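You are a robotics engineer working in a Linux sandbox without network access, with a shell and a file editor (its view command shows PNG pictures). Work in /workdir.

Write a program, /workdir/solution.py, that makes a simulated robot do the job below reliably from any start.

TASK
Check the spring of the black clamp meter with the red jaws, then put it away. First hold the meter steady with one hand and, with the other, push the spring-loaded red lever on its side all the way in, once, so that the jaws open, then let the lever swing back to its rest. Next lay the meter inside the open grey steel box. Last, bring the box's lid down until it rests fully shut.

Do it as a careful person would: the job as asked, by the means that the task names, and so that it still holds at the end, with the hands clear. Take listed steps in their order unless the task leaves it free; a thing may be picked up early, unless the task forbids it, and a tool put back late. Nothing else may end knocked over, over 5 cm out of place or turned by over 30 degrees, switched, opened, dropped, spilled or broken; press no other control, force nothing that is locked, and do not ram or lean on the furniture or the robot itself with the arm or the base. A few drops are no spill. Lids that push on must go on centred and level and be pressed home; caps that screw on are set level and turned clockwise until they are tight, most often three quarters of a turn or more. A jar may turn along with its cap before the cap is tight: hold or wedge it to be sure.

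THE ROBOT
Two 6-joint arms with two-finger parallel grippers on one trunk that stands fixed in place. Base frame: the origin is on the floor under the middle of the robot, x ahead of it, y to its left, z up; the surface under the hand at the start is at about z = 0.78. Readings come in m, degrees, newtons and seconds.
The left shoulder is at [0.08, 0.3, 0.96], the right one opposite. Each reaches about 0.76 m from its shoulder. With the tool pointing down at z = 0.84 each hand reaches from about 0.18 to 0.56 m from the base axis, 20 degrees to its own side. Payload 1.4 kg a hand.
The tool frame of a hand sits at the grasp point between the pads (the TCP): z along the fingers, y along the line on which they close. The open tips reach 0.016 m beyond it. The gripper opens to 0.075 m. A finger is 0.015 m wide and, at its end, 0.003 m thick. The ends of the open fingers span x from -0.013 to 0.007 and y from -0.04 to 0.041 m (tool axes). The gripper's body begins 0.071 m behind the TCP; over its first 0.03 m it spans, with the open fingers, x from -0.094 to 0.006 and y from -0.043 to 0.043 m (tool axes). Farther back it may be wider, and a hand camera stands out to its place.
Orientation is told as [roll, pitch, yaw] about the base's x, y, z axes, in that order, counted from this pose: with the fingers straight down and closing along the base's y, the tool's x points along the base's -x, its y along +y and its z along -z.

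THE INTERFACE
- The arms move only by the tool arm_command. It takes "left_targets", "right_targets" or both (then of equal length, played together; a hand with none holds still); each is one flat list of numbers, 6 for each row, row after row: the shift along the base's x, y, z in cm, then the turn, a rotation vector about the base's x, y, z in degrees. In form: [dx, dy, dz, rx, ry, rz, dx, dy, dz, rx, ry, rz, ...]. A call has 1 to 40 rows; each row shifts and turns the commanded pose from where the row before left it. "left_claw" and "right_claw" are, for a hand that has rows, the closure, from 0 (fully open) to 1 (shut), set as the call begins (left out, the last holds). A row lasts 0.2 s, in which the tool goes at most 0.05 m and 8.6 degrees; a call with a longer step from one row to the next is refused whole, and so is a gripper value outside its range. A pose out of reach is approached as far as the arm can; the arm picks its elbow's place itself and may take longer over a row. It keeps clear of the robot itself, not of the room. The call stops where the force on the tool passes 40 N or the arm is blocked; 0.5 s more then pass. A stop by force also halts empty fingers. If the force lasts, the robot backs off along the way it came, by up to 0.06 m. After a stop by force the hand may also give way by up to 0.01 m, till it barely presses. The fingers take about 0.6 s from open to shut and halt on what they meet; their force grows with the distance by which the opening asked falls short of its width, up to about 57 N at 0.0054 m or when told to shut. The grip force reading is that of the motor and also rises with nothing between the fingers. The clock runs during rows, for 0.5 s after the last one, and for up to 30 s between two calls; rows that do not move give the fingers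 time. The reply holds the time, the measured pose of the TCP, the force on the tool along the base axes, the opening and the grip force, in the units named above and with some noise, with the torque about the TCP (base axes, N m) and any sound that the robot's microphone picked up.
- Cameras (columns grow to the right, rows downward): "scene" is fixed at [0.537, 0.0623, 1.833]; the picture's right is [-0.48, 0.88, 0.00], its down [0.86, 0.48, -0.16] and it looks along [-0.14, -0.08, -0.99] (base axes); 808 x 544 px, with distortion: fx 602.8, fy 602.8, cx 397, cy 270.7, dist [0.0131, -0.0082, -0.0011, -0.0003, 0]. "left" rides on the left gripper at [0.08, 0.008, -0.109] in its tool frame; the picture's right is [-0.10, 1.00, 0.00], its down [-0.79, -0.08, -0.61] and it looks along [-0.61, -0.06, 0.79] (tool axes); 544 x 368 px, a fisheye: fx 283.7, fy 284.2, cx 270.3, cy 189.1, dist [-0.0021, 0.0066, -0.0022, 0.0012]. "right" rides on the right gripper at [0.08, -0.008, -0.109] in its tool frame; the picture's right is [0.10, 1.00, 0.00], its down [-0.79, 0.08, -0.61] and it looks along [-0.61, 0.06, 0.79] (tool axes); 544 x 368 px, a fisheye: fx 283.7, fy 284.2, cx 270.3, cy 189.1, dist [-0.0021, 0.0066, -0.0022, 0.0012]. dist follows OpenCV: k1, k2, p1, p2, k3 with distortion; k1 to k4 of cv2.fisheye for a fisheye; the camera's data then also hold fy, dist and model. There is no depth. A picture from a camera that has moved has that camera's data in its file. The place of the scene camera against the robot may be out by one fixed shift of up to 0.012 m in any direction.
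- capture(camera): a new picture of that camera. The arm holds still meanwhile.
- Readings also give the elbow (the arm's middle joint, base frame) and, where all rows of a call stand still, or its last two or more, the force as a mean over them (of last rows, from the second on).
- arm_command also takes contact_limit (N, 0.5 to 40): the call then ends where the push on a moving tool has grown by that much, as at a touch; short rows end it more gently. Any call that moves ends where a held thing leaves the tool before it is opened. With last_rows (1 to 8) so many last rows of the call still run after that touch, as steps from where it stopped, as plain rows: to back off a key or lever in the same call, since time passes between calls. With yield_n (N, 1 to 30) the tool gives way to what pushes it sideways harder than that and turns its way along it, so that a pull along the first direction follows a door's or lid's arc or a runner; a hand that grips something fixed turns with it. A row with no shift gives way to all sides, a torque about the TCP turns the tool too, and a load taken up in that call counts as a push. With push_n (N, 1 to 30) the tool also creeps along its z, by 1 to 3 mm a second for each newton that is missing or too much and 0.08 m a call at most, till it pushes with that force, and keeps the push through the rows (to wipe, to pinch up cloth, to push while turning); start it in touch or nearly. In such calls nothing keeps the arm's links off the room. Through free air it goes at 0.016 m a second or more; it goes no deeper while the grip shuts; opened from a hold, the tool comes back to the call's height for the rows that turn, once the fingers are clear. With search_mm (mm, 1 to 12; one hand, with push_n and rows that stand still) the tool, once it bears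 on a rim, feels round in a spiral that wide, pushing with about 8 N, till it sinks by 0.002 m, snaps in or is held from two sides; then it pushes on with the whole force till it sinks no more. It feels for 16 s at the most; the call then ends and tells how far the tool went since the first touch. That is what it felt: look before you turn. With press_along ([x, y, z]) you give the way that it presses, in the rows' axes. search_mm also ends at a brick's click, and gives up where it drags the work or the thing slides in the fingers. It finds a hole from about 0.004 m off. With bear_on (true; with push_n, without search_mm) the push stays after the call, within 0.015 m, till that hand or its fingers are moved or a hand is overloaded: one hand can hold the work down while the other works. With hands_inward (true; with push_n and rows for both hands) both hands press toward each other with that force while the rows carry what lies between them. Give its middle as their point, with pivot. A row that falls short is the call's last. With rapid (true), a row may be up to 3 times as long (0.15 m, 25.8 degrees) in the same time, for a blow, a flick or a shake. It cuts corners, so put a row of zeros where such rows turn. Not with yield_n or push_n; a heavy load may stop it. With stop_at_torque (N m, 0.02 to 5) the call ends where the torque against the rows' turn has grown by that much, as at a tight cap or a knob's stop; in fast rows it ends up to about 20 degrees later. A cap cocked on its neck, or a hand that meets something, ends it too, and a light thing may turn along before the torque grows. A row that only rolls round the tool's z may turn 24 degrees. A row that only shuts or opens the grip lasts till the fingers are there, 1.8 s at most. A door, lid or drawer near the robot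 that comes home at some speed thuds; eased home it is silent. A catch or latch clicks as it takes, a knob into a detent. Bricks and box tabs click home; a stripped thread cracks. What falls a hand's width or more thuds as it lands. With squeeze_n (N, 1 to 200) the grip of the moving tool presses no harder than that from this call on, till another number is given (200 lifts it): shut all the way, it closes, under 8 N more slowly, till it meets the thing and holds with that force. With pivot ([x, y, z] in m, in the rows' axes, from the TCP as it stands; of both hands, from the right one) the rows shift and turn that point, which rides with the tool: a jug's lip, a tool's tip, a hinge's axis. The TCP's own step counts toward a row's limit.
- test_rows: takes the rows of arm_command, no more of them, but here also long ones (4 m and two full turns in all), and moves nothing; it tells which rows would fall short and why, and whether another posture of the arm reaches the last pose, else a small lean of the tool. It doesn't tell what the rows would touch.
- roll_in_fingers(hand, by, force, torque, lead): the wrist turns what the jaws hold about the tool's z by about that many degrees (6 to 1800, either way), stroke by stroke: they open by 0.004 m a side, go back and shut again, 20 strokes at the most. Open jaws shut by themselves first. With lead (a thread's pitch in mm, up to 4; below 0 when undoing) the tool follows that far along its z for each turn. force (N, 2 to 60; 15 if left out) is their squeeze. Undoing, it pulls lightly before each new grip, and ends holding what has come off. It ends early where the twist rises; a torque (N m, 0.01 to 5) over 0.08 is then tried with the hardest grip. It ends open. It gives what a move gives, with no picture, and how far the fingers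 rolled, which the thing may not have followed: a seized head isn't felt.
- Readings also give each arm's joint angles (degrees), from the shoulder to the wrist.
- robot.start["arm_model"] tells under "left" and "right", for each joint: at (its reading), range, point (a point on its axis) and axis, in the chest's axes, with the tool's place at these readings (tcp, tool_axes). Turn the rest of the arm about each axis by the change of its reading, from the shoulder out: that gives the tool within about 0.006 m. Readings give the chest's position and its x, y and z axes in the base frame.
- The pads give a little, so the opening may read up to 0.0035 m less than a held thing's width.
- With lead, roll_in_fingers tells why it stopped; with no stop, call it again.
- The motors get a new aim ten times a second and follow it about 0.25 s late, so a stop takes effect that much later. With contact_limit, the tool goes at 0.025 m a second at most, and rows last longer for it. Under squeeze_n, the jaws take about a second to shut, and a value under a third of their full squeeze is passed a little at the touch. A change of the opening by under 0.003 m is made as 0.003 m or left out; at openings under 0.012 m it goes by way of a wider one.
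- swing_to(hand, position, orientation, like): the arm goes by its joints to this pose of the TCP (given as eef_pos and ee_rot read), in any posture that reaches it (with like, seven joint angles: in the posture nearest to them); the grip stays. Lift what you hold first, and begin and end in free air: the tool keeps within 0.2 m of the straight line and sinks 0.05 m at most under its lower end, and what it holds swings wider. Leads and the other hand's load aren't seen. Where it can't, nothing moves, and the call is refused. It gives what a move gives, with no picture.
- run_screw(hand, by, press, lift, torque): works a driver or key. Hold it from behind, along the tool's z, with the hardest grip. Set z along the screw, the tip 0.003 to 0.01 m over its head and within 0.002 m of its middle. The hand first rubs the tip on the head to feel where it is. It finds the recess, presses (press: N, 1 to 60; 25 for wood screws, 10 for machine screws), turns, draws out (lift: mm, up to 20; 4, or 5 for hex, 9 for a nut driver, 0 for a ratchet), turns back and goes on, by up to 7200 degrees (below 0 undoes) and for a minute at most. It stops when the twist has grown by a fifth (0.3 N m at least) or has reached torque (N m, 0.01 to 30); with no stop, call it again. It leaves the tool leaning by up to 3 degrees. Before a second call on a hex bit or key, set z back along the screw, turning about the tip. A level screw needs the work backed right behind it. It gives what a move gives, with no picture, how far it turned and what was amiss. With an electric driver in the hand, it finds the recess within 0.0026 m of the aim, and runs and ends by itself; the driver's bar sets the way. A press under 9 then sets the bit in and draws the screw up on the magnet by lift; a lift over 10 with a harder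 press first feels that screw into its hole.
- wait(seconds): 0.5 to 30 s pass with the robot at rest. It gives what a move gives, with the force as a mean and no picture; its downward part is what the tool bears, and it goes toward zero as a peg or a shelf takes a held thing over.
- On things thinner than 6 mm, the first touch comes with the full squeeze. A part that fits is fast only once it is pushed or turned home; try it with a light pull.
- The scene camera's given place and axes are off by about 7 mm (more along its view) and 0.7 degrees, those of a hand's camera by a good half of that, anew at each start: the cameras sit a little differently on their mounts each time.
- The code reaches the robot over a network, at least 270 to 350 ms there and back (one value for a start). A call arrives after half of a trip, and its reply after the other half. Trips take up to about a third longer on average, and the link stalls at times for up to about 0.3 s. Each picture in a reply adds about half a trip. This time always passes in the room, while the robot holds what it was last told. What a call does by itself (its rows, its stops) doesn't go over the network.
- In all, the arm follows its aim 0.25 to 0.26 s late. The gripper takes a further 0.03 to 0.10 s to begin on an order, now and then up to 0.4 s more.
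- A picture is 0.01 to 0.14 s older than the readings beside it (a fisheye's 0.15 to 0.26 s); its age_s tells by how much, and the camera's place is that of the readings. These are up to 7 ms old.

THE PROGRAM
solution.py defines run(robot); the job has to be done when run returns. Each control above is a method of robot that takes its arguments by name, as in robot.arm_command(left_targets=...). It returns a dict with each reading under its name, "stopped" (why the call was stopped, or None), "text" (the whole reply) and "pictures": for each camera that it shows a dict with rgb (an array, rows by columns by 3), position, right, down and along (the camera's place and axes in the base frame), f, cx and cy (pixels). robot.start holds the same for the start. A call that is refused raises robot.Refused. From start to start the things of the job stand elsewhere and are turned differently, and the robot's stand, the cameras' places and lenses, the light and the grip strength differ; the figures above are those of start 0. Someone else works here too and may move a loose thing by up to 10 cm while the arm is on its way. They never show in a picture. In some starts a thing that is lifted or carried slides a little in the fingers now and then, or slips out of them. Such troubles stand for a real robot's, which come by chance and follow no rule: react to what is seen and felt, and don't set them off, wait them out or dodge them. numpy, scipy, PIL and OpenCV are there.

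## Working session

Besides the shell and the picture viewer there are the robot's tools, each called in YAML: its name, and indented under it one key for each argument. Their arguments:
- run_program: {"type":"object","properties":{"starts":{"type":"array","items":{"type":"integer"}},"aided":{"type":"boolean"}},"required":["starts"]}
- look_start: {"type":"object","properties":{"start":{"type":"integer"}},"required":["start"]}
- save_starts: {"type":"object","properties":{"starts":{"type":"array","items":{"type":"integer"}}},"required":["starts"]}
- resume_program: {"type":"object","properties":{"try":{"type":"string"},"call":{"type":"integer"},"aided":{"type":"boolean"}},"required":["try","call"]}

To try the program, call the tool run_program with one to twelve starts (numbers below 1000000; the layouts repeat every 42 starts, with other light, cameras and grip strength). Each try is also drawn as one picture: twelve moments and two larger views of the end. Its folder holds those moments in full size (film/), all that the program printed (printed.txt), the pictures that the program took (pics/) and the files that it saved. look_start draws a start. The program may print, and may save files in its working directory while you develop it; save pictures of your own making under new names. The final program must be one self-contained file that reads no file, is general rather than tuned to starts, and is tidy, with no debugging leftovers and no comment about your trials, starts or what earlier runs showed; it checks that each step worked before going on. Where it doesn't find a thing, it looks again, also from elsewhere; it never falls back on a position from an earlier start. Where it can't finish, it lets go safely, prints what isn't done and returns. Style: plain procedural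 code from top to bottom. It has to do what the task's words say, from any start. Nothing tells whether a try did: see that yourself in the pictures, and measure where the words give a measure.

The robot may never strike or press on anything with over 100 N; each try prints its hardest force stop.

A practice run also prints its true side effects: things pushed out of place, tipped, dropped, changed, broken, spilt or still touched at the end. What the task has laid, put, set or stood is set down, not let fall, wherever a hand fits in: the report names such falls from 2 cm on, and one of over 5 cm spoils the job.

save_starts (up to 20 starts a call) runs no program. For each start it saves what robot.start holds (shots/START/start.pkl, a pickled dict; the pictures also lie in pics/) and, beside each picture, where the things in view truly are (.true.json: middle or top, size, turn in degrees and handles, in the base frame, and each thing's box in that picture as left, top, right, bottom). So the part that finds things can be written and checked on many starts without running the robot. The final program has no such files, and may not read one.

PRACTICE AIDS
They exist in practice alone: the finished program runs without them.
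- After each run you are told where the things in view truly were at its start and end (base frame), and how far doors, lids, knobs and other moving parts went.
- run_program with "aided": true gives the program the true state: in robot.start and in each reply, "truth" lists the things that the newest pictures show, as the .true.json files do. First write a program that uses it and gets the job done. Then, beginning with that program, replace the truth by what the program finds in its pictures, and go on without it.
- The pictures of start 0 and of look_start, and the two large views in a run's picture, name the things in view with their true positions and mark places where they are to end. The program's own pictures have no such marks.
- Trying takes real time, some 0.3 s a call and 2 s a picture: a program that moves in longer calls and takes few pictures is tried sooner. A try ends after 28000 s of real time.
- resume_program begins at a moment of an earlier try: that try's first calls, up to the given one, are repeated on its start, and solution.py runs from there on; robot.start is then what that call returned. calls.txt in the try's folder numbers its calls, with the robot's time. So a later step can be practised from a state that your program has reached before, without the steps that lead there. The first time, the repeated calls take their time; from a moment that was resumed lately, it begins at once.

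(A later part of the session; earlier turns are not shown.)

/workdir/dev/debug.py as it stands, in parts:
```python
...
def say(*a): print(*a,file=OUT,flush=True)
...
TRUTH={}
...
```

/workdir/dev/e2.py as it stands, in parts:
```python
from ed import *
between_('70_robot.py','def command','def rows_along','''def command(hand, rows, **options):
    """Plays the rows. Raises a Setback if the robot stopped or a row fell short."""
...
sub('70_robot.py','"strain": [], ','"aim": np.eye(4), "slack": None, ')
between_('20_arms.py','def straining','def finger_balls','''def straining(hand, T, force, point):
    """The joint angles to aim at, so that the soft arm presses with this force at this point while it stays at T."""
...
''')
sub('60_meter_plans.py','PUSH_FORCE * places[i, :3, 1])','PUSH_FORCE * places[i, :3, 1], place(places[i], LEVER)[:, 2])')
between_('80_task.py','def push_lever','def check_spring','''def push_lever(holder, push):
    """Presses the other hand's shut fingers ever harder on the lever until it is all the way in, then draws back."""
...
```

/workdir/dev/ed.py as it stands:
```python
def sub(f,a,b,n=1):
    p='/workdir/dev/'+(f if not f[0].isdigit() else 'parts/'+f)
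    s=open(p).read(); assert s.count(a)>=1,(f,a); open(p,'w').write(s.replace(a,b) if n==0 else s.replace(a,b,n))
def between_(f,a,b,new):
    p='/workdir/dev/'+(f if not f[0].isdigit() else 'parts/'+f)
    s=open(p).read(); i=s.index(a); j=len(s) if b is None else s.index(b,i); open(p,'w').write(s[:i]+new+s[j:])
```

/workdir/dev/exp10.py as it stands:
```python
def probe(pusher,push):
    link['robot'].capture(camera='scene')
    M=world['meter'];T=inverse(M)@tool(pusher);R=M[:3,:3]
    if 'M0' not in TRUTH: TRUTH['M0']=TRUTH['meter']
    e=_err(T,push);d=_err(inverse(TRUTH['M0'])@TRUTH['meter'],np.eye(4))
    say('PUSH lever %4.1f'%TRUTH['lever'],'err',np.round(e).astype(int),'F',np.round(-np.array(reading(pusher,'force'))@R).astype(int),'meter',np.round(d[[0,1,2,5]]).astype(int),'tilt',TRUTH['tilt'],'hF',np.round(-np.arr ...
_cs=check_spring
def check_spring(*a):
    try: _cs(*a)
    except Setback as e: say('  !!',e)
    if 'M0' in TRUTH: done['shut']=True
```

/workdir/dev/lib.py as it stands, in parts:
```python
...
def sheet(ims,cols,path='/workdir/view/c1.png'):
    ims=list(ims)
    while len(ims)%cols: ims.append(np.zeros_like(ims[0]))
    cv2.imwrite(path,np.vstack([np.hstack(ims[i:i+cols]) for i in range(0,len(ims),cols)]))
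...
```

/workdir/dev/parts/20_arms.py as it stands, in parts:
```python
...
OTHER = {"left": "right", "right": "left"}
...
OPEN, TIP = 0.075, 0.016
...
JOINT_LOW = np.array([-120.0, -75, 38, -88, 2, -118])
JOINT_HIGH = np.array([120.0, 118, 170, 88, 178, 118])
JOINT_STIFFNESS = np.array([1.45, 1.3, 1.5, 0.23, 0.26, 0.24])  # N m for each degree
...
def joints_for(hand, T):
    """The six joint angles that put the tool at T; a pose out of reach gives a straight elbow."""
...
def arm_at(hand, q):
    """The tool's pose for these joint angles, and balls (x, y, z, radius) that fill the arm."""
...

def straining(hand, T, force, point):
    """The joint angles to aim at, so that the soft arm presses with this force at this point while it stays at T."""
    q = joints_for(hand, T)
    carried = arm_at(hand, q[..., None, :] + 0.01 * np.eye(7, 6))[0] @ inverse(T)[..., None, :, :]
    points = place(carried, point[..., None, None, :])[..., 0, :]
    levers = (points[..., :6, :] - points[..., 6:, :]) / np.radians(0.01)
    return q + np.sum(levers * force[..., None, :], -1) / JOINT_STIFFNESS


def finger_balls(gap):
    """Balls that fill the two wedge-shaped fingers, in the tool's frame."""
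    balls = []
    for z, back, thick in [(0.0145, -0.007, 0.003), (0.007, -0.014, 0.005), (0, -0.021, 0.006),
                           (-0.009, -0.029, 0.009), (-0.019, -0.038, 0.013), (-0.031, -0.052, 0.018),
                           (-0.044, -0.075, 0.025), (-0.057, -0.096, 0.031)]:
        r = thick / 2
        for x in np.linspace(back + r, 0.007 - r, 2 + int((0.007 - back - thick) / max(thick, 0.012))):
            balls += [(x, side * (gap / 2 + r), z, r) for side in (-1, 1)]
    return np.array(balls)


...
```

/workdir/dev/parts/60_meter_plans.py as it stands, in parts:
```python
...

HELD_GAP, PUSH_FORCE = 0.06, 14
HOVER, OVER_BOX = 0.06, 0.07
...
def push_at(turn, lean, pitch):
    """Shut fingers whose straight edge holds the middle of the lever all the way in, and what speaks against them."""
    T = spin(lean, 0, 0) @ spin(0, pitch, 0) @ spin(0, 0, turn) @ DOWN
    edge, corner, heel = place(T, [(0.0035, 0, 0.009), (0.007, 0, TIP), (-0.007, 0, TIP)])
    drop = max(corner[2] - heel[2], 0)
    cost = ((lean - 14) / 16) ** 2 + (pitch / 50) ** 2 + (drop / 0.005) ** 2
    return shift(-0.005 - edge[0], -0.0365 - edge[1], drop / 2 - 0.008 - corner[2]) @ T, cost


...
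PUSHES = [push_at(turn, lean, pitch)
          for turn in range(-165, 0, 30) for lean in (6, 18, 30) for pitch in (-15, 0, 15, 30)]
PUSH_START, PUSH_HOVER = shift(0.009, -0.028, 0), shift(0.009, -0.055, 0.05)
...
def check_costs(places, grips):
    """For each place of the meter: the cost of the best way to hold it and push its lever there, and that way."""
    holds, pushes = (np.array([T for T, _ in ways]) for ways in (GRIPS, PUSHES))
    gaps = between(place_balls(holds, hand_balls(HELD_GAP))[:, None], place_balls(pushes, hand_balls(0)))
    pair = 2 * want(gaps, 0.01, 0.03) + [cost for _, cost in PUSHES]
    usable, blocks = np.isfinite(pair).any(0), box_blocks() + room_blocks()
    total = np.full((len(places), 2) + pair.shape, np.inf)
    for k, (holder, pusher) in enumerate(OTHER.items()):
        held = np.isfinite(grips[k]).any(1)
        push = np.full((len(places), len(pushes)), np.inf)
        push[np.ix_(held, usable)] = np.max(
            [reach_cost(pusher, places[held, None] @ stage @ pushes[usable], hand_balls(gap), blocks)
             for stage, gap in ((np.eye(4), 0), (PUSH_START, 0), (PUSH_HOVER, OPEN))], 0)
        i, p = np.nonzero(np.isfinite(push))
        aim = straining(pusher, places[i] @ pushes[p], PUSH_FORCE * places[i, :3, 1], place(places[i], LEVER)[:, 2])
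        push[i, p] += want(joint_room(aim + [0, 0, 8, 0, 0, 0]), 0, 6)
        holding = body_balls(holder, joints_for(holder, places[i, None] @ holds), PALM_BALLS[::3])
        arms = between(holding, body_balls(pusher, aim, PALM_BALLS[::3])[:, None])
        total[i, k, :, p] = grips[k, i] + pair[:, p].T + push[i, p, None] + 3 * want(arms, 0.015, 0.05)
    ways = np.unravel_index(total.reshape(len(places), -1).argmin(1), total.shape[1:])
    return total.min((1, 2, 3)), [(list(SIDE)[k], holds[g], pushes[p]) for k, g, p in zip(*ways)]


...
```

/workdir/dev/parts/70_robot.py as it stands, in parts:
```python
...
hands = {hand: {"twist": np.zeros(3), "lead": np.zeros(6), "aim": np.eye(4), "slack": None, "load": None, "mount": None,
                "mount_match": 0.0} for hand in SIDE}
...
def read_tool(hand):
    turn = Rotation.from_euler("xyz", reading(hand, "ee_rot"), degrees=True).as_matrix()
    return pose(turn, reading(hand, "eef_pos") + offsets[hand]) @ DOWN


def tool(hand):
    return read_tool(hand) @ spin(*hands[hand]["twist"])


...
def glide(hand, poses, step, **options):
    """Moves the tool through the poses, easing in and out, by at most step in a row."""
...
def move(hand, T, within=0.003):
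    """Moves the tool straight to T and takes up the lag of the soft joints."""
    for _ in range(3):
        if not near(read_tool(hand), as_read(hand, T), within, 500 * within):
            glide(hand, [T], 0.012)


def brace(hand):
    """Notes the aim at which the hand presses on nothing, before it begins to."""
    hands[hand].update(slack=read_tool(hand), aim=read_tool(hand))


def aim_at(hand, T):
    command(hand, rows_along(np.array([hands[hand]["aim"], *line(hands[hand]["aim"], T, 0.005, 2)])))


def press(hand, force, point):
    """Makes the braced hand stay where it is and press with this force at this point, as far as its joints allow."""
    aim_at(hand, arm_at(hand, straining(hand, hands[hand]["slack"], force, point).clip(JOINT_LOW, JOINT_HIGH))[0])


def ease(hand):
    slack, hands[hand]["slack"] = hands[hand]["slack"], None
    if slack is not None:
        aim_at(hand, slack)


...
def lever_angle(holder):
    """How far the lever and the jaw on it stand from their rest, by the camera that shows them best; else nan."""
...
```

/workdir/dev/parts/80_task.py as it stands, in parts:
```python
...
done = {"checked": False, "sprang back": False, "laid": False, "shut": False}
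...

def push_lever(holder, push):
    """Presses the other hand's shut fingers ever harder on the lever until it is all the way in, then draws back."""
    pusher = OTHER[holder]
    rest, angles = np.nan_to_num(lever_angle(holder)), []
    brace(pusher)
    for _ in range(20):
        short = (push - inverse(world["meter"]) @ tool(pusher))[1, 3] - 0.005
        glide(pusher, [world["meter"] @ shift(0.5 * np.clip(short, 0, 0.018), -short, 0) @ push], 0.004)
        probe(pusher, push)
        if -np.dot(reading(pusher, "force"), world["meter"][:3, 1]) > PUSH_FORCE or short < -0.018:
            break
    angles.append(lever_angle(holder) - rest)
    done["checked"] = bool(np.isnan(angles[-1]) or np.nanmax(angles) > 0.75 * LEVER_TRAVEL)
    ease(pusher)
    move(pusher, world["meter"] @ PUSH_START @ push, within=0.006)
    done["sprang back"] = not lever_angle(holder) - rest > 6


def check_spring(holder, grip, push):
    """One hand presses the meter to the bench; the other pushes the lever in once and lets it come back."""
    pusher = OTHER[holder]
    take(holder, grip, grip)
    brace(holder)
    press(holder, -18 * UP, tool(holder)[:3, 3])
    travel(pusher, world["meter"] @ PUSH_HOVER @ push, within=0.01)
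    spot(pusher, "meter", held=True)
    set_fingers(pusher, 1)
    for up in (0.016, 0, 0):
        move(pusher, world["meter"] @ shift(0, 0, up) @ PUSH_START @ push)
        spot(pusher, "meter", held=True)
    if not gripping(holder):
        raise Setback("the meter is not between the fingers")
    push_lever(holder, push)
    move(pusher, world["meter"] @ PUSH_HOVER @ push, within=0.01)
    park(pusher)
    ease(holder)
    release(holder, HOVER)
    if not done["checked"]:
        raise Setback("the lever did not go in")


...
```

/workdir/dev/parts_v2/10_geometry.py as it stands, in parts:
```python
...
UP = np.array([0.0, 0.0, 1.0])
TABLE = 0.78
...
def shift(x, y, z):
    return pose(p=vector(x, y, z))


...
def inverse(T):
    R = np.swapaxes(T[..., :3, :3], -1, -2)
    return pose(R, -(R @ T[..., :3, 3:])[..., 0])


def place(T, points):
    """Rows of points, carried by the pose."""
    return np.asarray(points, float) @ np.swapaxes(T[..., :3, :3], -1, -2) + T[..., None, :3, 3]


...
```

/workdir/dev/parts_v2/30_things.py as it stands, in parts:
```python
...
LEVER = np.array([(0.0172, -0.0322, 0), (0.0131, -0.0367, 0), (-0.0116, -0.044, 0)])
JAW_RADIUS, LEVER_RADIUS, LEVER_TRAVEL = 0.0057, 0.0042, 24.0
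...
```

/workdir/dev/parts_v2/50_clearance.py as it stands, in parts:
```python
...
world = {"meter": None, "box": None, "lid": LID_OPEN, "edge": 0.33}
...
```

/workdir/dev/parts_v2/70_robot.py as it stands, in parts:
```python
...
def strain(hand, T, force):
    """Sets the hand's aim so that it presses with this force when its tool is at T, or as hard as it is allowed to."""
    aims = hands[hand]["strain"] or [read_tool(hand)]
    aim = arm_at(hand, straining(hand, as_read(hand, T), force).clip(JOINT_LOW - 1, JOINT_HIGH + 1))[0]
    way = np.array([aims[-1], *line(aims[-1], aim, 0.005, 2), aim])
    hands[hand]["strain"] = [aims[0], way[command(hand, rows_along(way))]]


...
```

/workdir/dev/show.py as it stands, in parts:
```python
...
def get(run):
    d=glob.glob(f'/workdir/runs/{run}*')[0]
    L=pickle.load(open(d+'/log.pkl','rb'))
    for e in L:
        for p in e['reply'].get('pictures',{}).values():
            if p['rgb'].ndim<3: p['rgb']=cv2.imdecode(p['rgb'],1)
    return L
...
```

run_program:
  starts: [10,0,9,3]
  aided: true

```text
start 10: the program ran to its end; ended at 244 s after 124 calls; force stops 0; side effects: none; picture: runs/018_start10/film.png
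truly, at the start (base frame, m): clamp meter middle [0.436, -0.093, 0.795], turned 135.0 degrees; clamp meter jaw lever middle [0.422, -0.042, 0.795], turned to -0.0 degrees (shut 0.0, open 24.0); cash box top [0.394, 0.249, 0.784], turned -91.0 degrees; cash box lid middle [0.524, 0.247, 0.914], turned to 105.0 degrees (shut 0.0, open 105.0); cash box middle [0.394, 0.249, 0.806], turned -91.0 degrees; bit case latch middle [0.642, -0.411, 0.825], turned to -0.0 degrees (shut 0.0, open 100.0); inner red case latch middle [0.691, 0.426, 0.864], turned to 0.0 degrees (shut 0.0, open 110.0); bit case lid middle [0.764, -0.397, 0.835], turned to -0.0 degrees (shut 0.0, open 100.0); wooden bit case middle [0.76, -0.398, 0.804], turned -83.0 degrees; grinding point middle [0.813, -0.28, 0.813], turned -84.0 degrees; grinding point middle [0.815, -0.298, 0.813], turned -83.0 degrees; grinding point middle [0.818, -0.316, 0.813], turned -83.0 degrees; grinding point middle [0.82, -0.334, 0.813], turned -83.0 degrees; grinding point middle [0.826, -0.389, 0.813], turned -83.0 degrees; grinding point middle [0.828, -0.407, 0.813], turned -83.0 degrees
truly, at the end (base frame, m): clamp meter middle [0.368, -0.084, 0.795], turned -133.0 degrees; clamp meter jaw lever middle [0.318, -0.099, 0.795], turned to -0.0 degrees (shut 0.0, open 24.0); cash box top [0.394, 0.249, 0.784], turned -91.0 degrees; cash box lid middle [0.524, 0.247, 0.914], turned to 105.0 degrees (shut 0.0, open 105.0); cash box middle [0.394, 0.249, 0.806], turned -91.0 degrees; bit case latch middle [0.642, -0.411, 0.825], turned to -0.0 degrees (shut 0.0, open 100.0)
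truly, parts that move: clamp meter jaw lever turns from 0 (shut) to 24 (open) degrees: -0 at the start, -0 to 22.4 on the way, -0 at the end; cash box lid turns from 0 (shut) to 105 (open) degrees: 105 at the start, 105 to 105 on the way, 105 at the end; bit case latch turns from 0 (shut) to 100 (open) degrees: -0 at the start, -0 to -0 on the way, -0 at the end; inner red case latch turns from 0 (shut) to 110 (open) degrees: 0 at the start, 0 to 0 on the way, 0 at the end; bit case lid turns from 0 (shut) to 100 (open) degrees: -0 at the start, -0 to -0 on the way, -0 at the end
Setback: the meter is not where it was
{'checked': True, 'sprang back': True, 'laid': False, 'shut': True}

start 0: the program ran to its end; ended at 203 s after 107 calls; force stops 0; side effects: none; picture: runs/018_start0/film.png
truly, at the start (base frame, m): clamp meter middle [0.496, -0.248, 0.795], turned 83.0 degrees; clamp meter jaw lever middle [0.527, -0.206, 0.795], turned to -0.0 degrees (shut 0.0, open 24.0); cash box top [0.568, 0.152, 0.784], turned 89.0 degrees; cash box lid middle [0.438, 0.155, 0.914], turned to 105.0 degrees (shut 0.0, open 105.0); cash box middle [0.568, 0.152, 0.806], turned 89.0 degrees; bit case latch middle [0.692, -0.411, 0.825], turned to -0.0 degrees (shut 0.0, open 100.0); bit case lid middle [0.814, -0.397, 0.835], turned to -0.0 degrees (shut 0.0, open 100.0); wooden bit case middle [0.81, -0.398, 0.804], turned -83.0 degrees
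truly, at the end (base frame, m): clamp meter middle [0.418, -0.26, 0.795], turned -179.0 degrees; clamp meter jaw lever middle [0.372, -0.234, 0.795], turned to -0.0 degrees (shut 0.0, open 24.0); cash box top [0.568, 0.152, 0.784], turned 89.0 degrees; cash box lid middle [0.438, 0.155, 0.914], turned to 105.0 degrees (shut 0.0, open 105.0)
truly, parts that move: clamp meter jaw lever turns from 0 (shut) to 24 (open) degrees: -0 at the start, -0 to 6.5 on the way, -0 at the end; cash box lid turns from 0 (shut) to 105 (open) degrees: 105 at the start, 105 to 105 on the way, 105 at the end; bit case latch turns from 0 (shut) to 100 (open) degrees: -0 at the start, -0 to -0 on the way, -0 at the end; bit case lid turns from 0 (shut) to 100 (open) degrees: -0 at the start, -0 to -0 on the way, -0 at the end
Setback: the meter is not where it was
{'checked': False, 'sprang back': True, 'laid': False, 'shut': True}

start 9: the program ran to its end; ended at 199 s after 105 calls; force stops 0; side effects: none; picture: runs/018_start9/film.png
truly, at the start (base frame, m): clamp meter middle [0.456, -0.132, 0.795], turned 92.0 degrees; clamp meter jaw lever middle [0.48, -0.085, 0.795], turned to -0.0 degrees (shut 0.0, open 24.0); cash box top [0.488, 0.172, 0.784], turned 78.0 degrees; cash box lid middle [0.361, 0.2, 0.914], turned to 105.0 degrees (shut 0.0, open 105.0); cash box middle [0.488, 0.172, 0.806], turned 78.0 degrees; bit case latch middle [0.692, -0.261, 0.825], turned to -0.0 degrees (shut 0.0, open 100.0); inner red case latch middle [0.741, 0.576, 0.864], turned to 0.0 degrees (shut 0.0, open 110.0); bit case lid middle [0.814, -0.247, 0.835], turned to -0.0 degrees (shut 0.0, open 100.0); wooden bit case middle [0.81, -0.248, 0.804], turned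 -83.0 degrees
truly, at the end (base frame, m): clamp meter middle [0.45, -0.05, 0.795], turned 17.0 degrees; clamp meter jaw lever middle [0.501, -0.062, 0.795], turned to -0.0 degrees (shut 0.0, open 24.0); cash box top [0.488, 0.172, 0.784], turned 78.0 degrees; cash box lid middle [0.361, 0.2, 0.914], turned to 105.0 degrees (shut 0.0, open 105.0)
truly, parts that move: clamp meter jaw lever turns from 0 (shut) to 24 (open) degrees: -0 at the start, -0 to 24 on the way, -0 at the end; cash box lid turns from 0 (shut) to 105 (open) degrees: 105 at the start, 105 to 105 on the way, 105 at the end; bit case latch turns from 0 (shut) to 100 (open) degrees: -0 at the start, -0 to -0 on the way, -0 at the end; inner red case latch turns from 0 (shut) to 110 (open) degrees: 0 at the start, 0 to 0 on the way, 0 at the end; bit case lid turns from 0 (shut) to 100 (open) degrees: -0 at the start, -0 to -0 on the way, -0 at the end
{'checked': True, 'sprang back': True, 'laid': False, 'shut': True}

start 3: the program ran to its end; ended at 168 s after 99 calls; force stops 0; side effects: none; picture: runs/018_start3/film.png
truly, at the start (base frame, m): clamp meter middle [0.543, -0.211, 0.795], turned -119.0 degrees; clamp meter jaw lever middle [0.498, -0.238, 0.795], turned to -0.0 degrees (shut 0.0, open 24.0); cash box top [0.533, 0.058, 0.784], turned -50.0 degrees; cash box lid middle [0.632, 0.142, 0.914], turned to 105.0 degrees (shut 0.0, open 105.0); cash box middle [0.533, 0.058, 0.806], turned -50.0 degrees; bit case latch middle [0.742, -0.411, 0.825], turned to -0.0 degrees (shut 0.0, open 100.0); inner red case latch middle [0.791, 0.426, 0.864], turned to 0.0 degrees (shut 0.0, open 110.0)
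truly, at the end (base frame, m): clamp meter middle [0.444, -0.252, 0.795], turned -179.0 degrees; clamp meter jaw lever middle [0.397, -0.226, 0.795], turned to -0.0 degrees (shut 0.0, open 24.0); cash box top [0.533, 0.058, 0.784], turned -50.0 degrees; cash box lid middle [0.632, 0.142, 0.914], turned to 105.0 degrees (shut 0.0, open 105.0)
truly, parts that move: clamp meter jaw lever turns from 0 (shut) to 24 (open) degrees: -0 at the start, -0 to 18.7 on the way, -0 at the end; cash box lid turns from 0 (shut) to 105 (open) degrees: 105 at the start, 105 to 105 on the way, 105 at the end; bit case latch turns from 0 (shut) to 100 (open) degrees: -0 at the start, -0 to -0 on the way, -0 at the end; inner red case latch turns from 0 (shut) to 110 (open) degrees: 0 at the start, 0 to 0 on the way, 0 at the end; bit case lid turns from 0 (shut) to 100 (open) degrees: -0 at the start, -0 to -0 on the way, -0 at the end
{'checked': True, 'sprang back': True, 'laid': False, 'shut': True}
```

```bash
cd /workdir/runs; for s in 10 0 9 3; do echo; grep -h "^== check\|^PUSH\|angle\|!!" 018_start$s/trace.txt | sed 's/  */ /g'; done
```

```text
 !! spot the meter is not where it was
 !! next_move the meter is not where it was
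== check left g[10] p[19] 4.0 from (348 -74 795 y-134)
 angle -0.8 pusher at [ 6.2 -69.3 5.1]
PUSH lever -0.0 err [ 9 -23 -2 0 0 0] F [2 2 2] meter [0 0 0 0] tilt 0 hF [ 0 -1 -19]
PUSH lever -0.0 err [ 8 -18 1 0 0 0] F [3 1 2] meter [0 0 0 0] tilt 0 hF [ -1 0 -18]
PUSH lever -0.0 err [ 7 -13 0 0 0 0] F [2 2 0] meter [0 0 0 0] tilt 0 hF [ -1 -2 -19]
PUSH lever 0.1 err [ 5 -11 -2 -1 0 1] F [-6 1 -2] meter [0 0 0 1] tilt 0 hF [ 0 0 -19]
PUSH lever 0.9 err [ 5 -10 -2 -1 0 0] F [-4 3 -2] meter [0 0 0 1] tilt 0 hF [ 0 -1 -20]
PUSH lever 4.7 err [ 3 -8 -2 -1 0 0] F [-3 4 -2] meter [0 0 0 1] tilt 0 hF [ 0 -2 -19]
PUSH lever 9.7 err [ 2 -5 -2 0 0 0] F [-4 4 -1] meter [-1 1 0 1] tilt 0 hF [ 1 -3 -19]
PUSH lever 12.1 err [ 0 -3 -2 0 0 0] F [-3 5 1] meter [0 1 0 1] tilt 0 hF [ 0 -3 -20]
PUSH lever 16.1 err [-1 0 -1 0 0 1] F [2 7 4] meter [0 1 0 1] tilt 0 hF [ -1 -3 -20]
PUSH lever 19.0 err [-1 2 -1 -1 0 0] F [0 6 3] meter [-1 2 0 1] tilt 0 hF [ -2 -2 -19]
PUSH lever 19.7 err [-1 3 -1 -1 0 0] F [1 6 4] meter [0 3 0 2] tilt 0 hF [ 0 -3 -18]
PUSH lever 21.6 err [-1 6 -1 -1 0 0] F [0 7 5] meter [-1 4 0 2] tilt 0 hF [ -1 -3 -19]
PUSH lever 22.4 err [-1 8 -1 -1 0 1] F [4 9 5] meter [-1 5 0 3] tilt 0 hF [ 0 -3 -19]
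PUSH lever 22.4 err [-1 10 -1 -1 0 0] F [0 8 4] meter [-1 7 0 3] tilt 0 hF [ -2 -3 -18]
PUSH lever 22.3 err [-1 12 -1 -1 0 0] F [ 3 11 5] meter [-2 9 0 4] tilt 0 hF [ 0 -3 -19]
PUSH lever 22.3 err [-1 14 -1 -1 0 1] F [ 3 10 2] meter [-2 12 0 5] tilt 0 hF [ -2 -3 -18]
PUSH lever 22.3 err [-1 16 -1 -1 0 1] F [ 2 11 4] meter [-3 13 0 5] tilt 0 hF [ 0 -4 -18]
 angle 20.8 pusher at [ -3.5 -25.8 5.1]
 angle -0.5 pusher at [ 8.1 -65.3 3.7]

 !! spot the meter is not where it was
 !! next_move the meter is not where it was
== check right g[7] p[23] 8.7 from (415 -253 795 y180)
 angle 0.1 pusher at [ 4.3 -70.5 1.5]
PUSH lever -0.0 err [ 10 -24 -1 0 0 0] F [-4 8 -2] meter [0 0 0 0] tilt 0 hF [ -2 0 -18]
PUSH lever -0.0 err [ 9 -18 2 0 0 0] F [-1 3 -2] meter [0 0 0 0] tilt 0 hF [ -2 0 -19]
PUSH lever -0.0 err [ 6 -13 0 0 0 0] F [-3 4 -1] meter [0 0 0 0] tilt 0 hF [ -2 0 -19]
PUSH lever -0.0 err [ 5 -10 -3 0 0 0] F [-4 8 -2] meter [0 0 0 0] tilt 0 hF [ -2 0 -18]
PUSH lever 0.3 err [ 5 -10 -3 -2 -1 0] F [-5 9 -3] meter [0 1 0 0] tilt 0 hF [ 0 -1 -18]
PUSH lever 0.4 err [ 4 -10 -3 -2 -1 0] F [-3 6 -4] meter [0 1 0 0] tilt 0 hF [ -1 -1 -18]
PUSH lever 2.7 err [ 3 -9 -3 -1 0 0] F [-4 7 -7] meter [0 1 0 0] tilt 0 hF [ -2 0 -20]
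PUSH lever 6.1 err [ 2 -6 -3 -1 0 0] F [-10 16 -9] meter [0 1 0 0] tilt 0 hF [ -2 0 -18]
 angle 6.3 pusher at [ -0.4 -49.6 1. ]
 angle 0.2 pusher at [ 8.3 -76.1 1.5]
 !! the lever did not go in

== check left g[12] p[65] 5.0 from (442 -51 795 y16)
 angle 0.2 pusher at [ 7.7 -67.3 7.1]
PUSH lever -0.0 err [ 9 -22 -1 0 0 0] F [1 0 0] meter [0 0 0 0] tilt 0 hF [ 1 -2 -19]
PUSH lever -0.0 err [ 9 -18 -3 0 0 0] F [-5 1 2] meter [0 0 0 0] tilt 0 hF [ 1 -1 -19]
PUSH lever -0.0 err [ 5 -13 -2 0 0 0] F [-6 0 3] meter [0 0 0 0] tilt 0 hF [ 1 -2 -18]
PUSH lever -0.0 err [ 5 -13 -2 0 0 0] F [-8 3 2] meter [0 0 0 0] tilt 0 hF [ 1 -3 -19]
PUSH lever -0.0 err [ 4 -12 -2 0 0 0] F [8 2 2] meter [0 0 0 0] tilt 0 hF [ 2 -3 -18]
PUSH lever -0.0 err [ 5 -12 -1 -1 0 0] F [3 4 2] meter [0 0 0 0] tilt 0 hF [ 2 -4 -19]
PUSH lever 1.1 err [ 4 -11 -1 -1 0 0] F [8 3 1] meter [0 0 0 0] tilt 0 hF [ 1 -3 -18]
PUSH lever 2.6 err [ 4 -10 -1 -1 0 0] F [0 3 2] meter [0 0 0 0] tilt 0 hF [ 2 -4 -19]
PUSH lever 8.4 err [ 2 -7 -1 0 0 0] F [-2 5 2] meter [0 1 0 0] tilt 0 hF [ 3 -4 -19]
PUSH lever 14.0 err [ 0 -4 0 0 0 0] F [-6 5 2] meter [0 1 0 1] tilt 0 hF [ 2 -3 -18]
PUSH lever 20.0 err [-1 0 0 0 0 0] F [-7 5 1] meter [0 1 0 1] tilt 0 hF [ 2 -3 -19]
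PUSH lever 21.4 err [0 3 0 0 0 0] F [-7 5 2] meter [1 4 0 1] tilt 0 hF [ 2 -2 -20]
PUSH lever 24.0 err [-1 5 0 0 0 0] F [-6 7 1] meter [1 4 0 1] tilt 0 hF [ 3 -3 -19]
PUSH lever 24.0 err [0 8 0 0 0 0] F [7 7 1] meter [1 6 0 2] tilt 0 hF [ 2 -3 -19]
PUSH lever 24.0 err [0 9 0 0 0 0] F [-4 9 2] meter [1 7 0 2] tilt 0 hF [ 2 -2 -20]
PUSH lever 24.0 err [ 0 11 0 -1 0 0] F [5 9 3] meter [ 2 10 0 3] tilt 0 hF [ 2 -3 -18]
PUSH lever 24.0 err [ 1 12 0 0 0 0] F [ 0 10 1] meter [ 2 11 0 3] tilt 0 hF [ 3 -3 -19]
PUSH lever 24.0 err [ 1 14 0 0 0 0] F [ 2 11 0] meter [ 2 12 0 4] tilt 0 hF [ 3 -3 -19]
PUSH lever 24.0 err [ 1 17 0 0 0 0] F [ 7 11 2] meter [ 2 15 0 4] tilt 0 hF [ 3 -4 -20]
 angle 22.8 pusher at [ -0.2 -23.1 6.7]
 angle 0.1 pusher at [ 6.8 -62.9 5. ]

== check right g[7] p[23] 11.3 from (445 -250 795 y180)
 angle -0.5 pusher at [ 4.4 -70.8 4.3]
PUSH lever -0.0 err [ 10 -23 -2 0 0 0] F [-4 5 -1] meter [0 0 0 0] tilt 0 hF [ -1 -1 -18]
PUSH lever -0.0 err [ 8 -18 1 0 0 0] F [-3 4 -1] meter [0 0 0 0] tilt 0 hF [ -1 0 -19]
PUSH lever -0.0 err [ 8 -13 0 0 0 0] F [-3 4 -2] meter [0 0 0 0] tilt 0 hF [ -1 2 -18]
PUSH lever -0.0 err [ 5 -11 -3 -1 -1 0] F [-5 6 -2] meter [0 0 0 0] tilt 0 hF [ 0 1 -18]
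PUSH lever 1.0 err [ 4 -10 -3 -1 -1 0] F [ 0 2 -2] meter [0 0 0 0] tilt 0 hF [ -1 -1 -18]
PUSH lever 2.9 err [ 3 -8 -4 -1 -1 0] F [-5 7 -2] meter [0 0 0 0] tilt 0 hF [ -1 1 -20]
PUSH lever 8.1 err [ 1 -5 -4 -1 0 0] F [-1 4 -1] meter [0 0 0 0] tilt 0 hF [ -1 -1 -19]
PUSH lever 10.2 err [ 1 -4 -4 -1 0 0] F [ 2 0 -1] meter [0 0 0 0] tilt 0 hF [ -1 0 -19]
PUSH lever 12.4 err [ 0 -3 -4 -1 0 0] F [-6 9 -2] meter [0 0 0 0] tilt 0 hF [ -1 0 -18]
PUSH lever 15.4 err [-1 -1 -4 -1 0 0] F [-5 9 -1] meter [0 0 0 0] tilt 0 hF [ -1 0 -18]
PUSH lever 18.6 err [-2 2 -4 -1 0 0] F [-6 11 0] meter [0 1 0 0] tilt 0 hF [ -1 0 -18]
PUSH lever 18.6 err [-2 3 -4 -1 0 0] F [-6 12 -1] meter [0 1 0 1] tilt 0 hF [ -1 -1 -19]
PUSH lever 18.6 err [-2 3 -3 -1 0 1] F [-5 10 0] meter [0 2 0 1] tilt 0 hF [ 0 0 -19]
PUSH lever 18.6 err [-1 4 -3 -1 0 1] F [-7 13 -1] meter [0 2 0 1] tilt 0 hF [ -1 0 -19]
PUSH lever 18.7 err [-1 5 -3 -1 0 0] F [-7 13 -2] meter [0 3 0 1] tilt 0 hF [ -1 0 -19]
PUSH lever 18.4 err [-1 6 -3 -1 0 0] F [-1 7 0] meter [0 5 0 2] tilt 0 hF [ -8 -1 -18]
PUSH lever 18.3 err [-1 8 -3 0 0 0] F [-7 16 -3] meter [0 6 0 2] tilt 0 hF [ -4 -2 -18]
 angle 18.4 pusher at [ -3.8 -35.2 0.8]
 angle 0.1 pusher at [ 5.1 -71.9 8.9]
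```

```bash
cd /workdir/dev; for s in 10 9 3; do grep -B8 "^  angle" ../runs/018_start$s/trace.txt | grep " cap " | sed -n 4,9p | cut -c1-40; done
```

```text
108 cap scene lever 22.3 lid 105.0 M (37
109 cap right lever 22.3 lid 105.0 M (37
110 cap left lever 22.3 lid 105.0 M (376
111 cap scene lever 22.3 lid 105.0 M (37
113 cap right lever -0.0 lid 105.0 M (37
114 cap left lever -0.0 lid 105.0 M (372
88 cap scene lever 24.0 lid 105.0 M (443
89 cap right lever 24.0 lid 105.0 M (443
90 cap left lever 24.0 lid 105.0 M (443 
91 cap scene lever 24.0 lid 105.0 M (443
93 cap right lever -0.0 lid 105.0 M (445
94 cap left lever -0.0 lid 105.0 M (445 
81 cap scene lever 18.3 lid 105.0 M (444
82 cap left lever 18.3 lid 105.0 M (444 
83 cap right lever 18.3 lid 105.0 M (444
84 cap scene lever 18.3 lid 105.0 M (444
88 cap left lever -0.0 lid 105.0 M (444 
89 cap right lever -0.0 lid 105.0 M (444
```

```bash
cd /workdir/dev; cat > pics2.py <<'E'
"""pics2.py RUN/n[:x0,y0,x1,y1] ... raw captures of several runs, brightened"""
from show import *
ims=[];C={}
for a in sys.argv[1:]:
    run,a=a.split('/');n,_,c=a.partition(':')
    if run not in C: C[run]={e['n']:e for e in get(run)}
    e=C[run][int(n)]
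    im=e['reply']['pictures'][e['kw']['camera']]['rgb'][:,:,::-1].copy()
    if c: x0,y0,x1,y1=map(int,c.split(','));im=im[y0:y1,x0:x1]
    im=cv2.resize(np.uint8(255*(im/255.)**0.6),(544,368),interpolation=cv2.INTER_CUBIC)
    cv2.putText(im,'%s %s lever %s lid %s'%(run,n,e['truth'].get('lever'),e['truth'].get('lid')),(5,360),0,0.6,(255,255,0),1,cv2.LINE_AA);ims.append(im)
sheet(ims,min(3,len(ims)))
E
python pics2.py 018_start10/109:130,60,410,250 018_start9/89:130,60,410,250 018_start3/82:130,60,410,250 018_start10/110 018_start9/90 018_start3/83
```

```text
(no output)
```

View /workdir/view/c1.png

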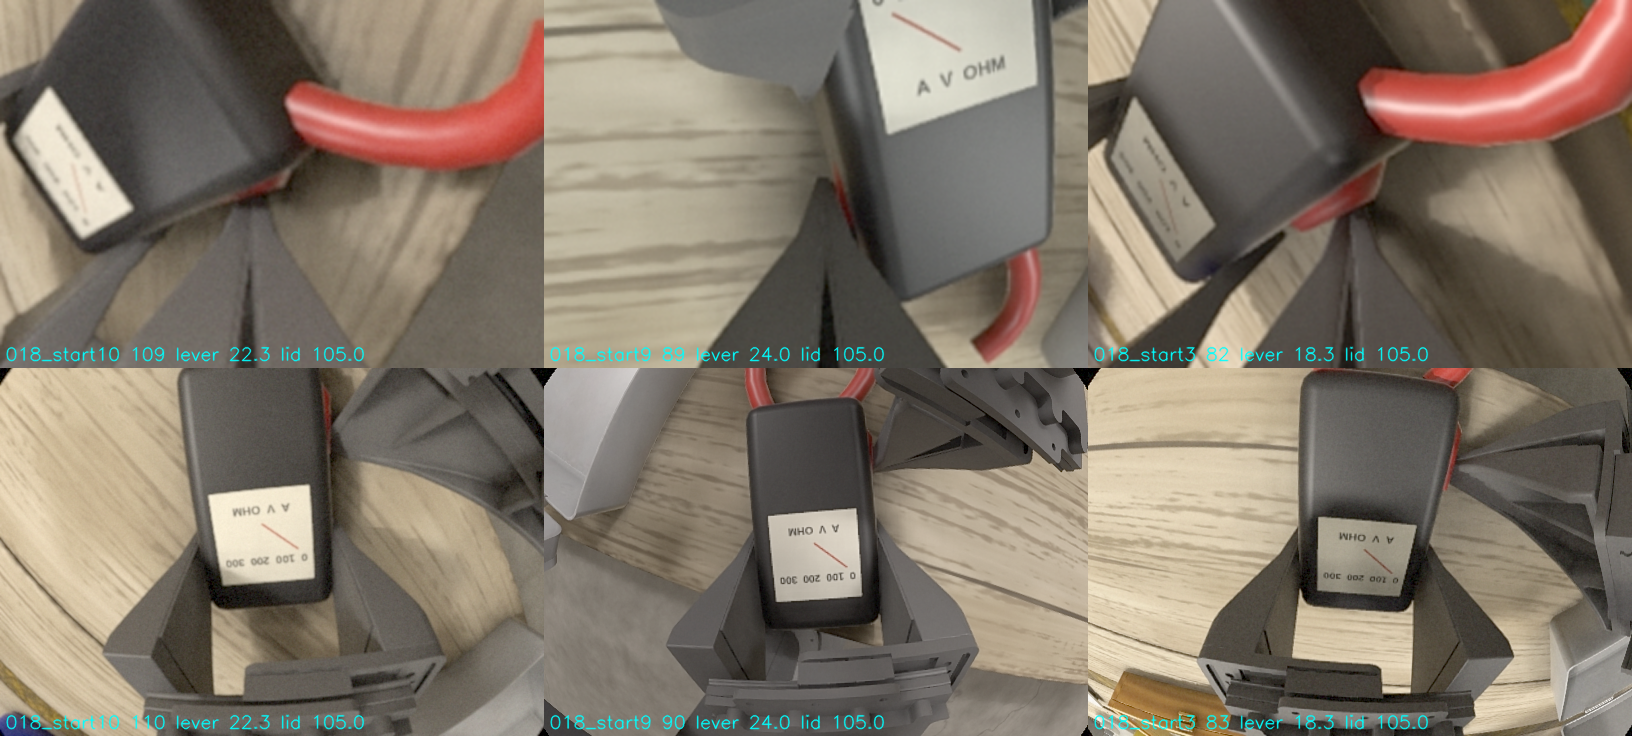

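```bash
cd /workdir/dev; cat > e3.py <<'E'
from ed import *
between_('20_arms.py','def straining','def finger_balls','''def strain(hand, T, force, point):
    """By how many degrees the soft joints must aim beyond T, for the hand to press with this force at this point."""
    carried = arm_at(hand, joints_for(hand, T)[..., None, :] + 0.01 * np.eye(7, 6))[0] @ inverse(T)[..., None, :, :]
    points = place(carried, point[..., None, None, :])[..., 0, :]
    levers = (points[..., :6, :] - points[..., 6:, :]) / np.radians(0.01)
    return np.sum(levers * force[..., None, :], -1) / JOINT_STIFFNESS


''')
sub('60_meter_plans.py','''        aim = straining(pusher, places[i] @ pushes[p], PUSH_FORCE * places[i, :3, 1], place(places[i], LEVER)[:, 2])
''','''        T = places[i] @ pushes[p]
        aim = joints_for(pusher, T) + strain(pusher, T, PUSH_FORCE * places[i, :3, 1], T[:, :3, 3])
''')
between_('60_meter_plans.py','    cost = ((lean - 14)','GRIPS =','''    depth = 0.009 - 0.00012 * lean - drop / 2
    cost = ((lean - 6) / 12) ** 2 + (pitch / 50) ** 2 + (drop / 0.005) ** 2
    return shift(0.0002 * lean - 0.005 - edge[0], -0.037 - edge[1], -depth - corner[2]) @ T, cost


''')
sub('60_meter_plans.py','(6, 18, 30)','(6, 14, 22, 30)')
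sub('60_meter_plans.py','PUSH_FORCE = 0.06, 14','PUSH_FORCE = 0.06, 12')
between_('70_robot.py','def press','def ease','''def press(hand, degrees):
    """Sets the braced hand's aim ahead by so much at each joint, as far as the joints allow."""
    aim_at(hand, arm_at(hand, np.clip(joints_for(hand, hands[hand]["slack"]) + degrees, JOINT_LOW, JOINT_HIGH))[0])


''')
between_('80_task.py','def push_lever','def check_spring','''def push_lever(holder, push):
    """Drives the other hand's shut fingers against the lever, step by step, until it gives no more.

    The soft arm bends under the load: each step sets the hand right again, and the bend tells how hard it pushes.
    """
    pusher, meter, step = OTHER[holder], world["meter"], 0.0045
    way, point = meter[:3, 1], place(meter, [(-0.002, -0.034, 0)])[0]
    per_newton = strain(pusher, meter @ push, way, point)
    give = np.radians(per_newton) @ (JOINT_STIFFNESS * per_newton)
    down, back = (strain(holder, tool(holder), *load) for load in ((-18 * UP, tool(holder)[:3, 3]), (-way, point)))
    brace(pusher)
    short, blocked = (push - inverse(meter) @ tool(pusher))[1, 3], 0
    for _ in range(30):
        left = short - step * (1 - blocked)
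        T = meter @ shift(0.45 * np.clip(left, 0, 0.02), -left, 0) @ push
        glide(pusher, [arm_at(pusher, joints_for(pusher, T) + per_newton * blocked * step / give)[0]], 0.004)
        short, before = (push - inverse(meter) @ tool(pusher))[1, 3], short
        blocked = np.clip(1 - (before - short) / step, 0, 1)
        bend = np.subtract(*joints_for(pusher, np.array([hands[pusher]["aim"], read_tool(pusher)])))
        force = np.radians(bend) @ (JOINT_STIFFNESS * per_newton) / give
        probe(pusher, push, force, give)
        if force > PUSH_FORCE or short < -0.02:
            break
        if force > 4:
            press(holder, down + back * (force - 2))
    angle = lever_angle(holder)
    done["checked"] = not angle < 0.75 * LEVER_TRAVEL
    press(holder, down + back * 4)
    ease(pusher)
    press(holder, down)
    move(pusher, world["meter"] @ PUSH_START @ push, within=0.006)
    done["sprang back"] = not lever_angle(holder) > 6


''')
sub('80_task.py','press(holder, -18 * UP, tool(holder)[:3, 3])','press(holder, strain(holder, tool(holder), -18 * UP, tool(holder)[:3, 3]))')
sub('exp10.py','def probe(pusher,push):','def probe(pusher,push,force,give):')
sub('exp10.py',"'err',np","'f %.1f'%force,'err',np")
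sub('exp10.py',"TRUTH['M0']=TRUTH['meter']","TRUTH['M0']=TRUTH['meter'];say('PUSH give %.1f'%(1000*give))")
open('exp10.py','a').write('''
_pl=push_lever
def push_lever(holder,push):
    p=OTHER[holder];T=world['meter']@PUSH_START@push;out=[]
    for k in range(7):
        glide(p,[shift(0,0,(tool(p)-T)[2,3]-0.004)@T],0.004)
        out.append(1000*(place(tool(p),[(x,y,TIP) for x in(-0.007,0.007) for y in(-0.0025,0.0025)])[:,2].min()-TABLE))
    say('PUSH touch',np.round(out,1))
    for k in range(2): move(p,T,0.002)
    _pl(holder,push)
''')
E
python e3.py; python t11.py | sed 's/M(.*B([^)]*)//; s/([^)]*)//g'; python build.py exp10.py debug.py
```

```text
0 e0.35  r g6  7.4 | check r g9 p35 7.3 | r g6  3.7 | l g0 BOX 2.1 6s
2 e0.30  r g6  4.6 | check r g9 p35 4.6 | r g6 BOX 1.6 7s
3 e0.40  r g0  13.8 | l g15  10.7 | check l g9 p39 6.7 | l g17 BOX 1.1 3s
4 e0.30  r g0  8.2 | check r g9 p35 6.1 | r g3  3.2 | l g17 BOX 1.1 8s
5 e0.30  r g19  4.9 | check r g9 p35 4.3 | l g3 BOX 0.7 14s
6 e0.30  r g19  4.6 | check r g9 p35 3.8 | l g3 BOX 0.7 14s
7 e0.30  r g0~12  13.1 | check r g9 p35 5.9 | r g6  2.9 | l g17 BOX 1.4 8s
8 e0.35  r g19  12.1 | r g6  10.0 | check r g9 p39 9.9 | r g6  3.6 | l g0 BOX 1.9 6s
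9 e0.35  r g6  6.9 | check r g9 p35 6.8 | r g6  3.0 | l g3 BOX 0.8 7s
10 e0.30  r g6  3.8 | check r g9 p35 3.7 | l g3 BOX 0.8 16s
11 e0.30  r g19  6.6 | check l g13 p34 5.4 | r g17 BOX 1.1 4s
12 e0.30  r g6  4.8 | check r g9 p35 4.7 | l g0 BOX 1.7 11s
13 e0.30  r g19  8.2 | l g15  5.9 | check l g9 p35 3.6 | l g3 BOX 0.5 5s
14 e0.35  r g17~6  7.6 | check r g13 p19 5.7 | l g0 BOX 1.7 8s
15 e0.35  r g9  5.7 | check r g9 p35 5.0 | r g6  2.2 | l g3 BOX 0.6 11s
16 e0.40  r g17  10.4 | check l g13 p33 8.8 | l g15 BOX 2.4 4s
17 e0.45  r g0  22.9 | check r g5 p27 20.9 | r g3  8.0 | r g17  6.3 | l g15 BOX 2.8 3s
18 e0.30  r g6  5.7 | check r g9 p35 5.6 | r g6  2.7 | l g17 BOX 1.1 11s
19 e0.35  r g6  6.3 | check r g9 p35 6.2 | r g6  3.3 | l g0 BOX 1.7 7s
20 e0.30  r g0  10.8 | r g19  7.1 | check l g13 p34 5.9 | r g17 BOX 1.6 6s
21 e0.25  r g6  3.9 | check r g12 p34 3.7 | l g3 BOX 0.5 15s
22 e0.40  r g3  7.0 | check l g9 p19 6.5 | l g6 BOX 2.5 6s
23 e0.25  r g19  4.3 | check r g9 p35 3.5 | l g3 BOX 0.5 19s
24 e0.40  r g6  9.2 | check r g9 p35 9.2 | r g6  3.3 | l g0 BOX 1.7 5s
25 e0.40  r g17  10.2 | check l g13 p33 8.5 | l g15 BOX 2.1 4s
26 e0.25  r g6  3.9 | check r g12 p34 3.8 | l g3 BOX 0.6 16s
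27 e0.35  r g6  5.1 | check r g9 p35 5.0 | l g0 BOX 1.7 8s
28 e0.40  r g19~6  17.9 | r g6  13.9 | check r g7 p27 13.0 | r g3  5.9 | l g15 BOX 3.7 4s
29 e0.30  r g0  5.9 | check r g12 p34 4.0 | l g3 BOX 0.8 15s
30 e0.30  r g19  5.3 | check r g9 p35 4.7 | l g0 BOX 1.7 15s
31 e0.45  r g6  19.1 | check l g15 p90 18.5 | l g15 BOX 3.5 2s
32 e0.30  r g6  5.1 | check r g9 p35 5.0 | r g6  2.2 | l g3 BOX 0.6 10s
33 e0.35  r g19  9.7 | check l g13 p33 8.1 | r g15 BOX 2.3 4s
34 e0.25  r g19  5.0 | check l g12 p34 4.3 | l g17 BOX 1.1 15s
35 e0.35  r g3  6.7 | check r g9 p35 5.8 | l g0 BOX 2.1 9s
36 e0.35  r g3  6.6 | check r g9 p35 6.2 | r g6  3.3 | l g0 BOX 1.7 6s
37 e0.30  r g19  5.9 | check l g12 p34 4.8 | l g17 BOX 1.1 9s
38 e0.35  r g3  12.3 | r g15  9.7 | l g19  5.3 | check l g9 p35 4.6 | l g17 BOX 1.6 5s
39 e0.25  r g3  5.0 | check r g9 p35 4.6 | r g19 BOX 1.3 5s
```

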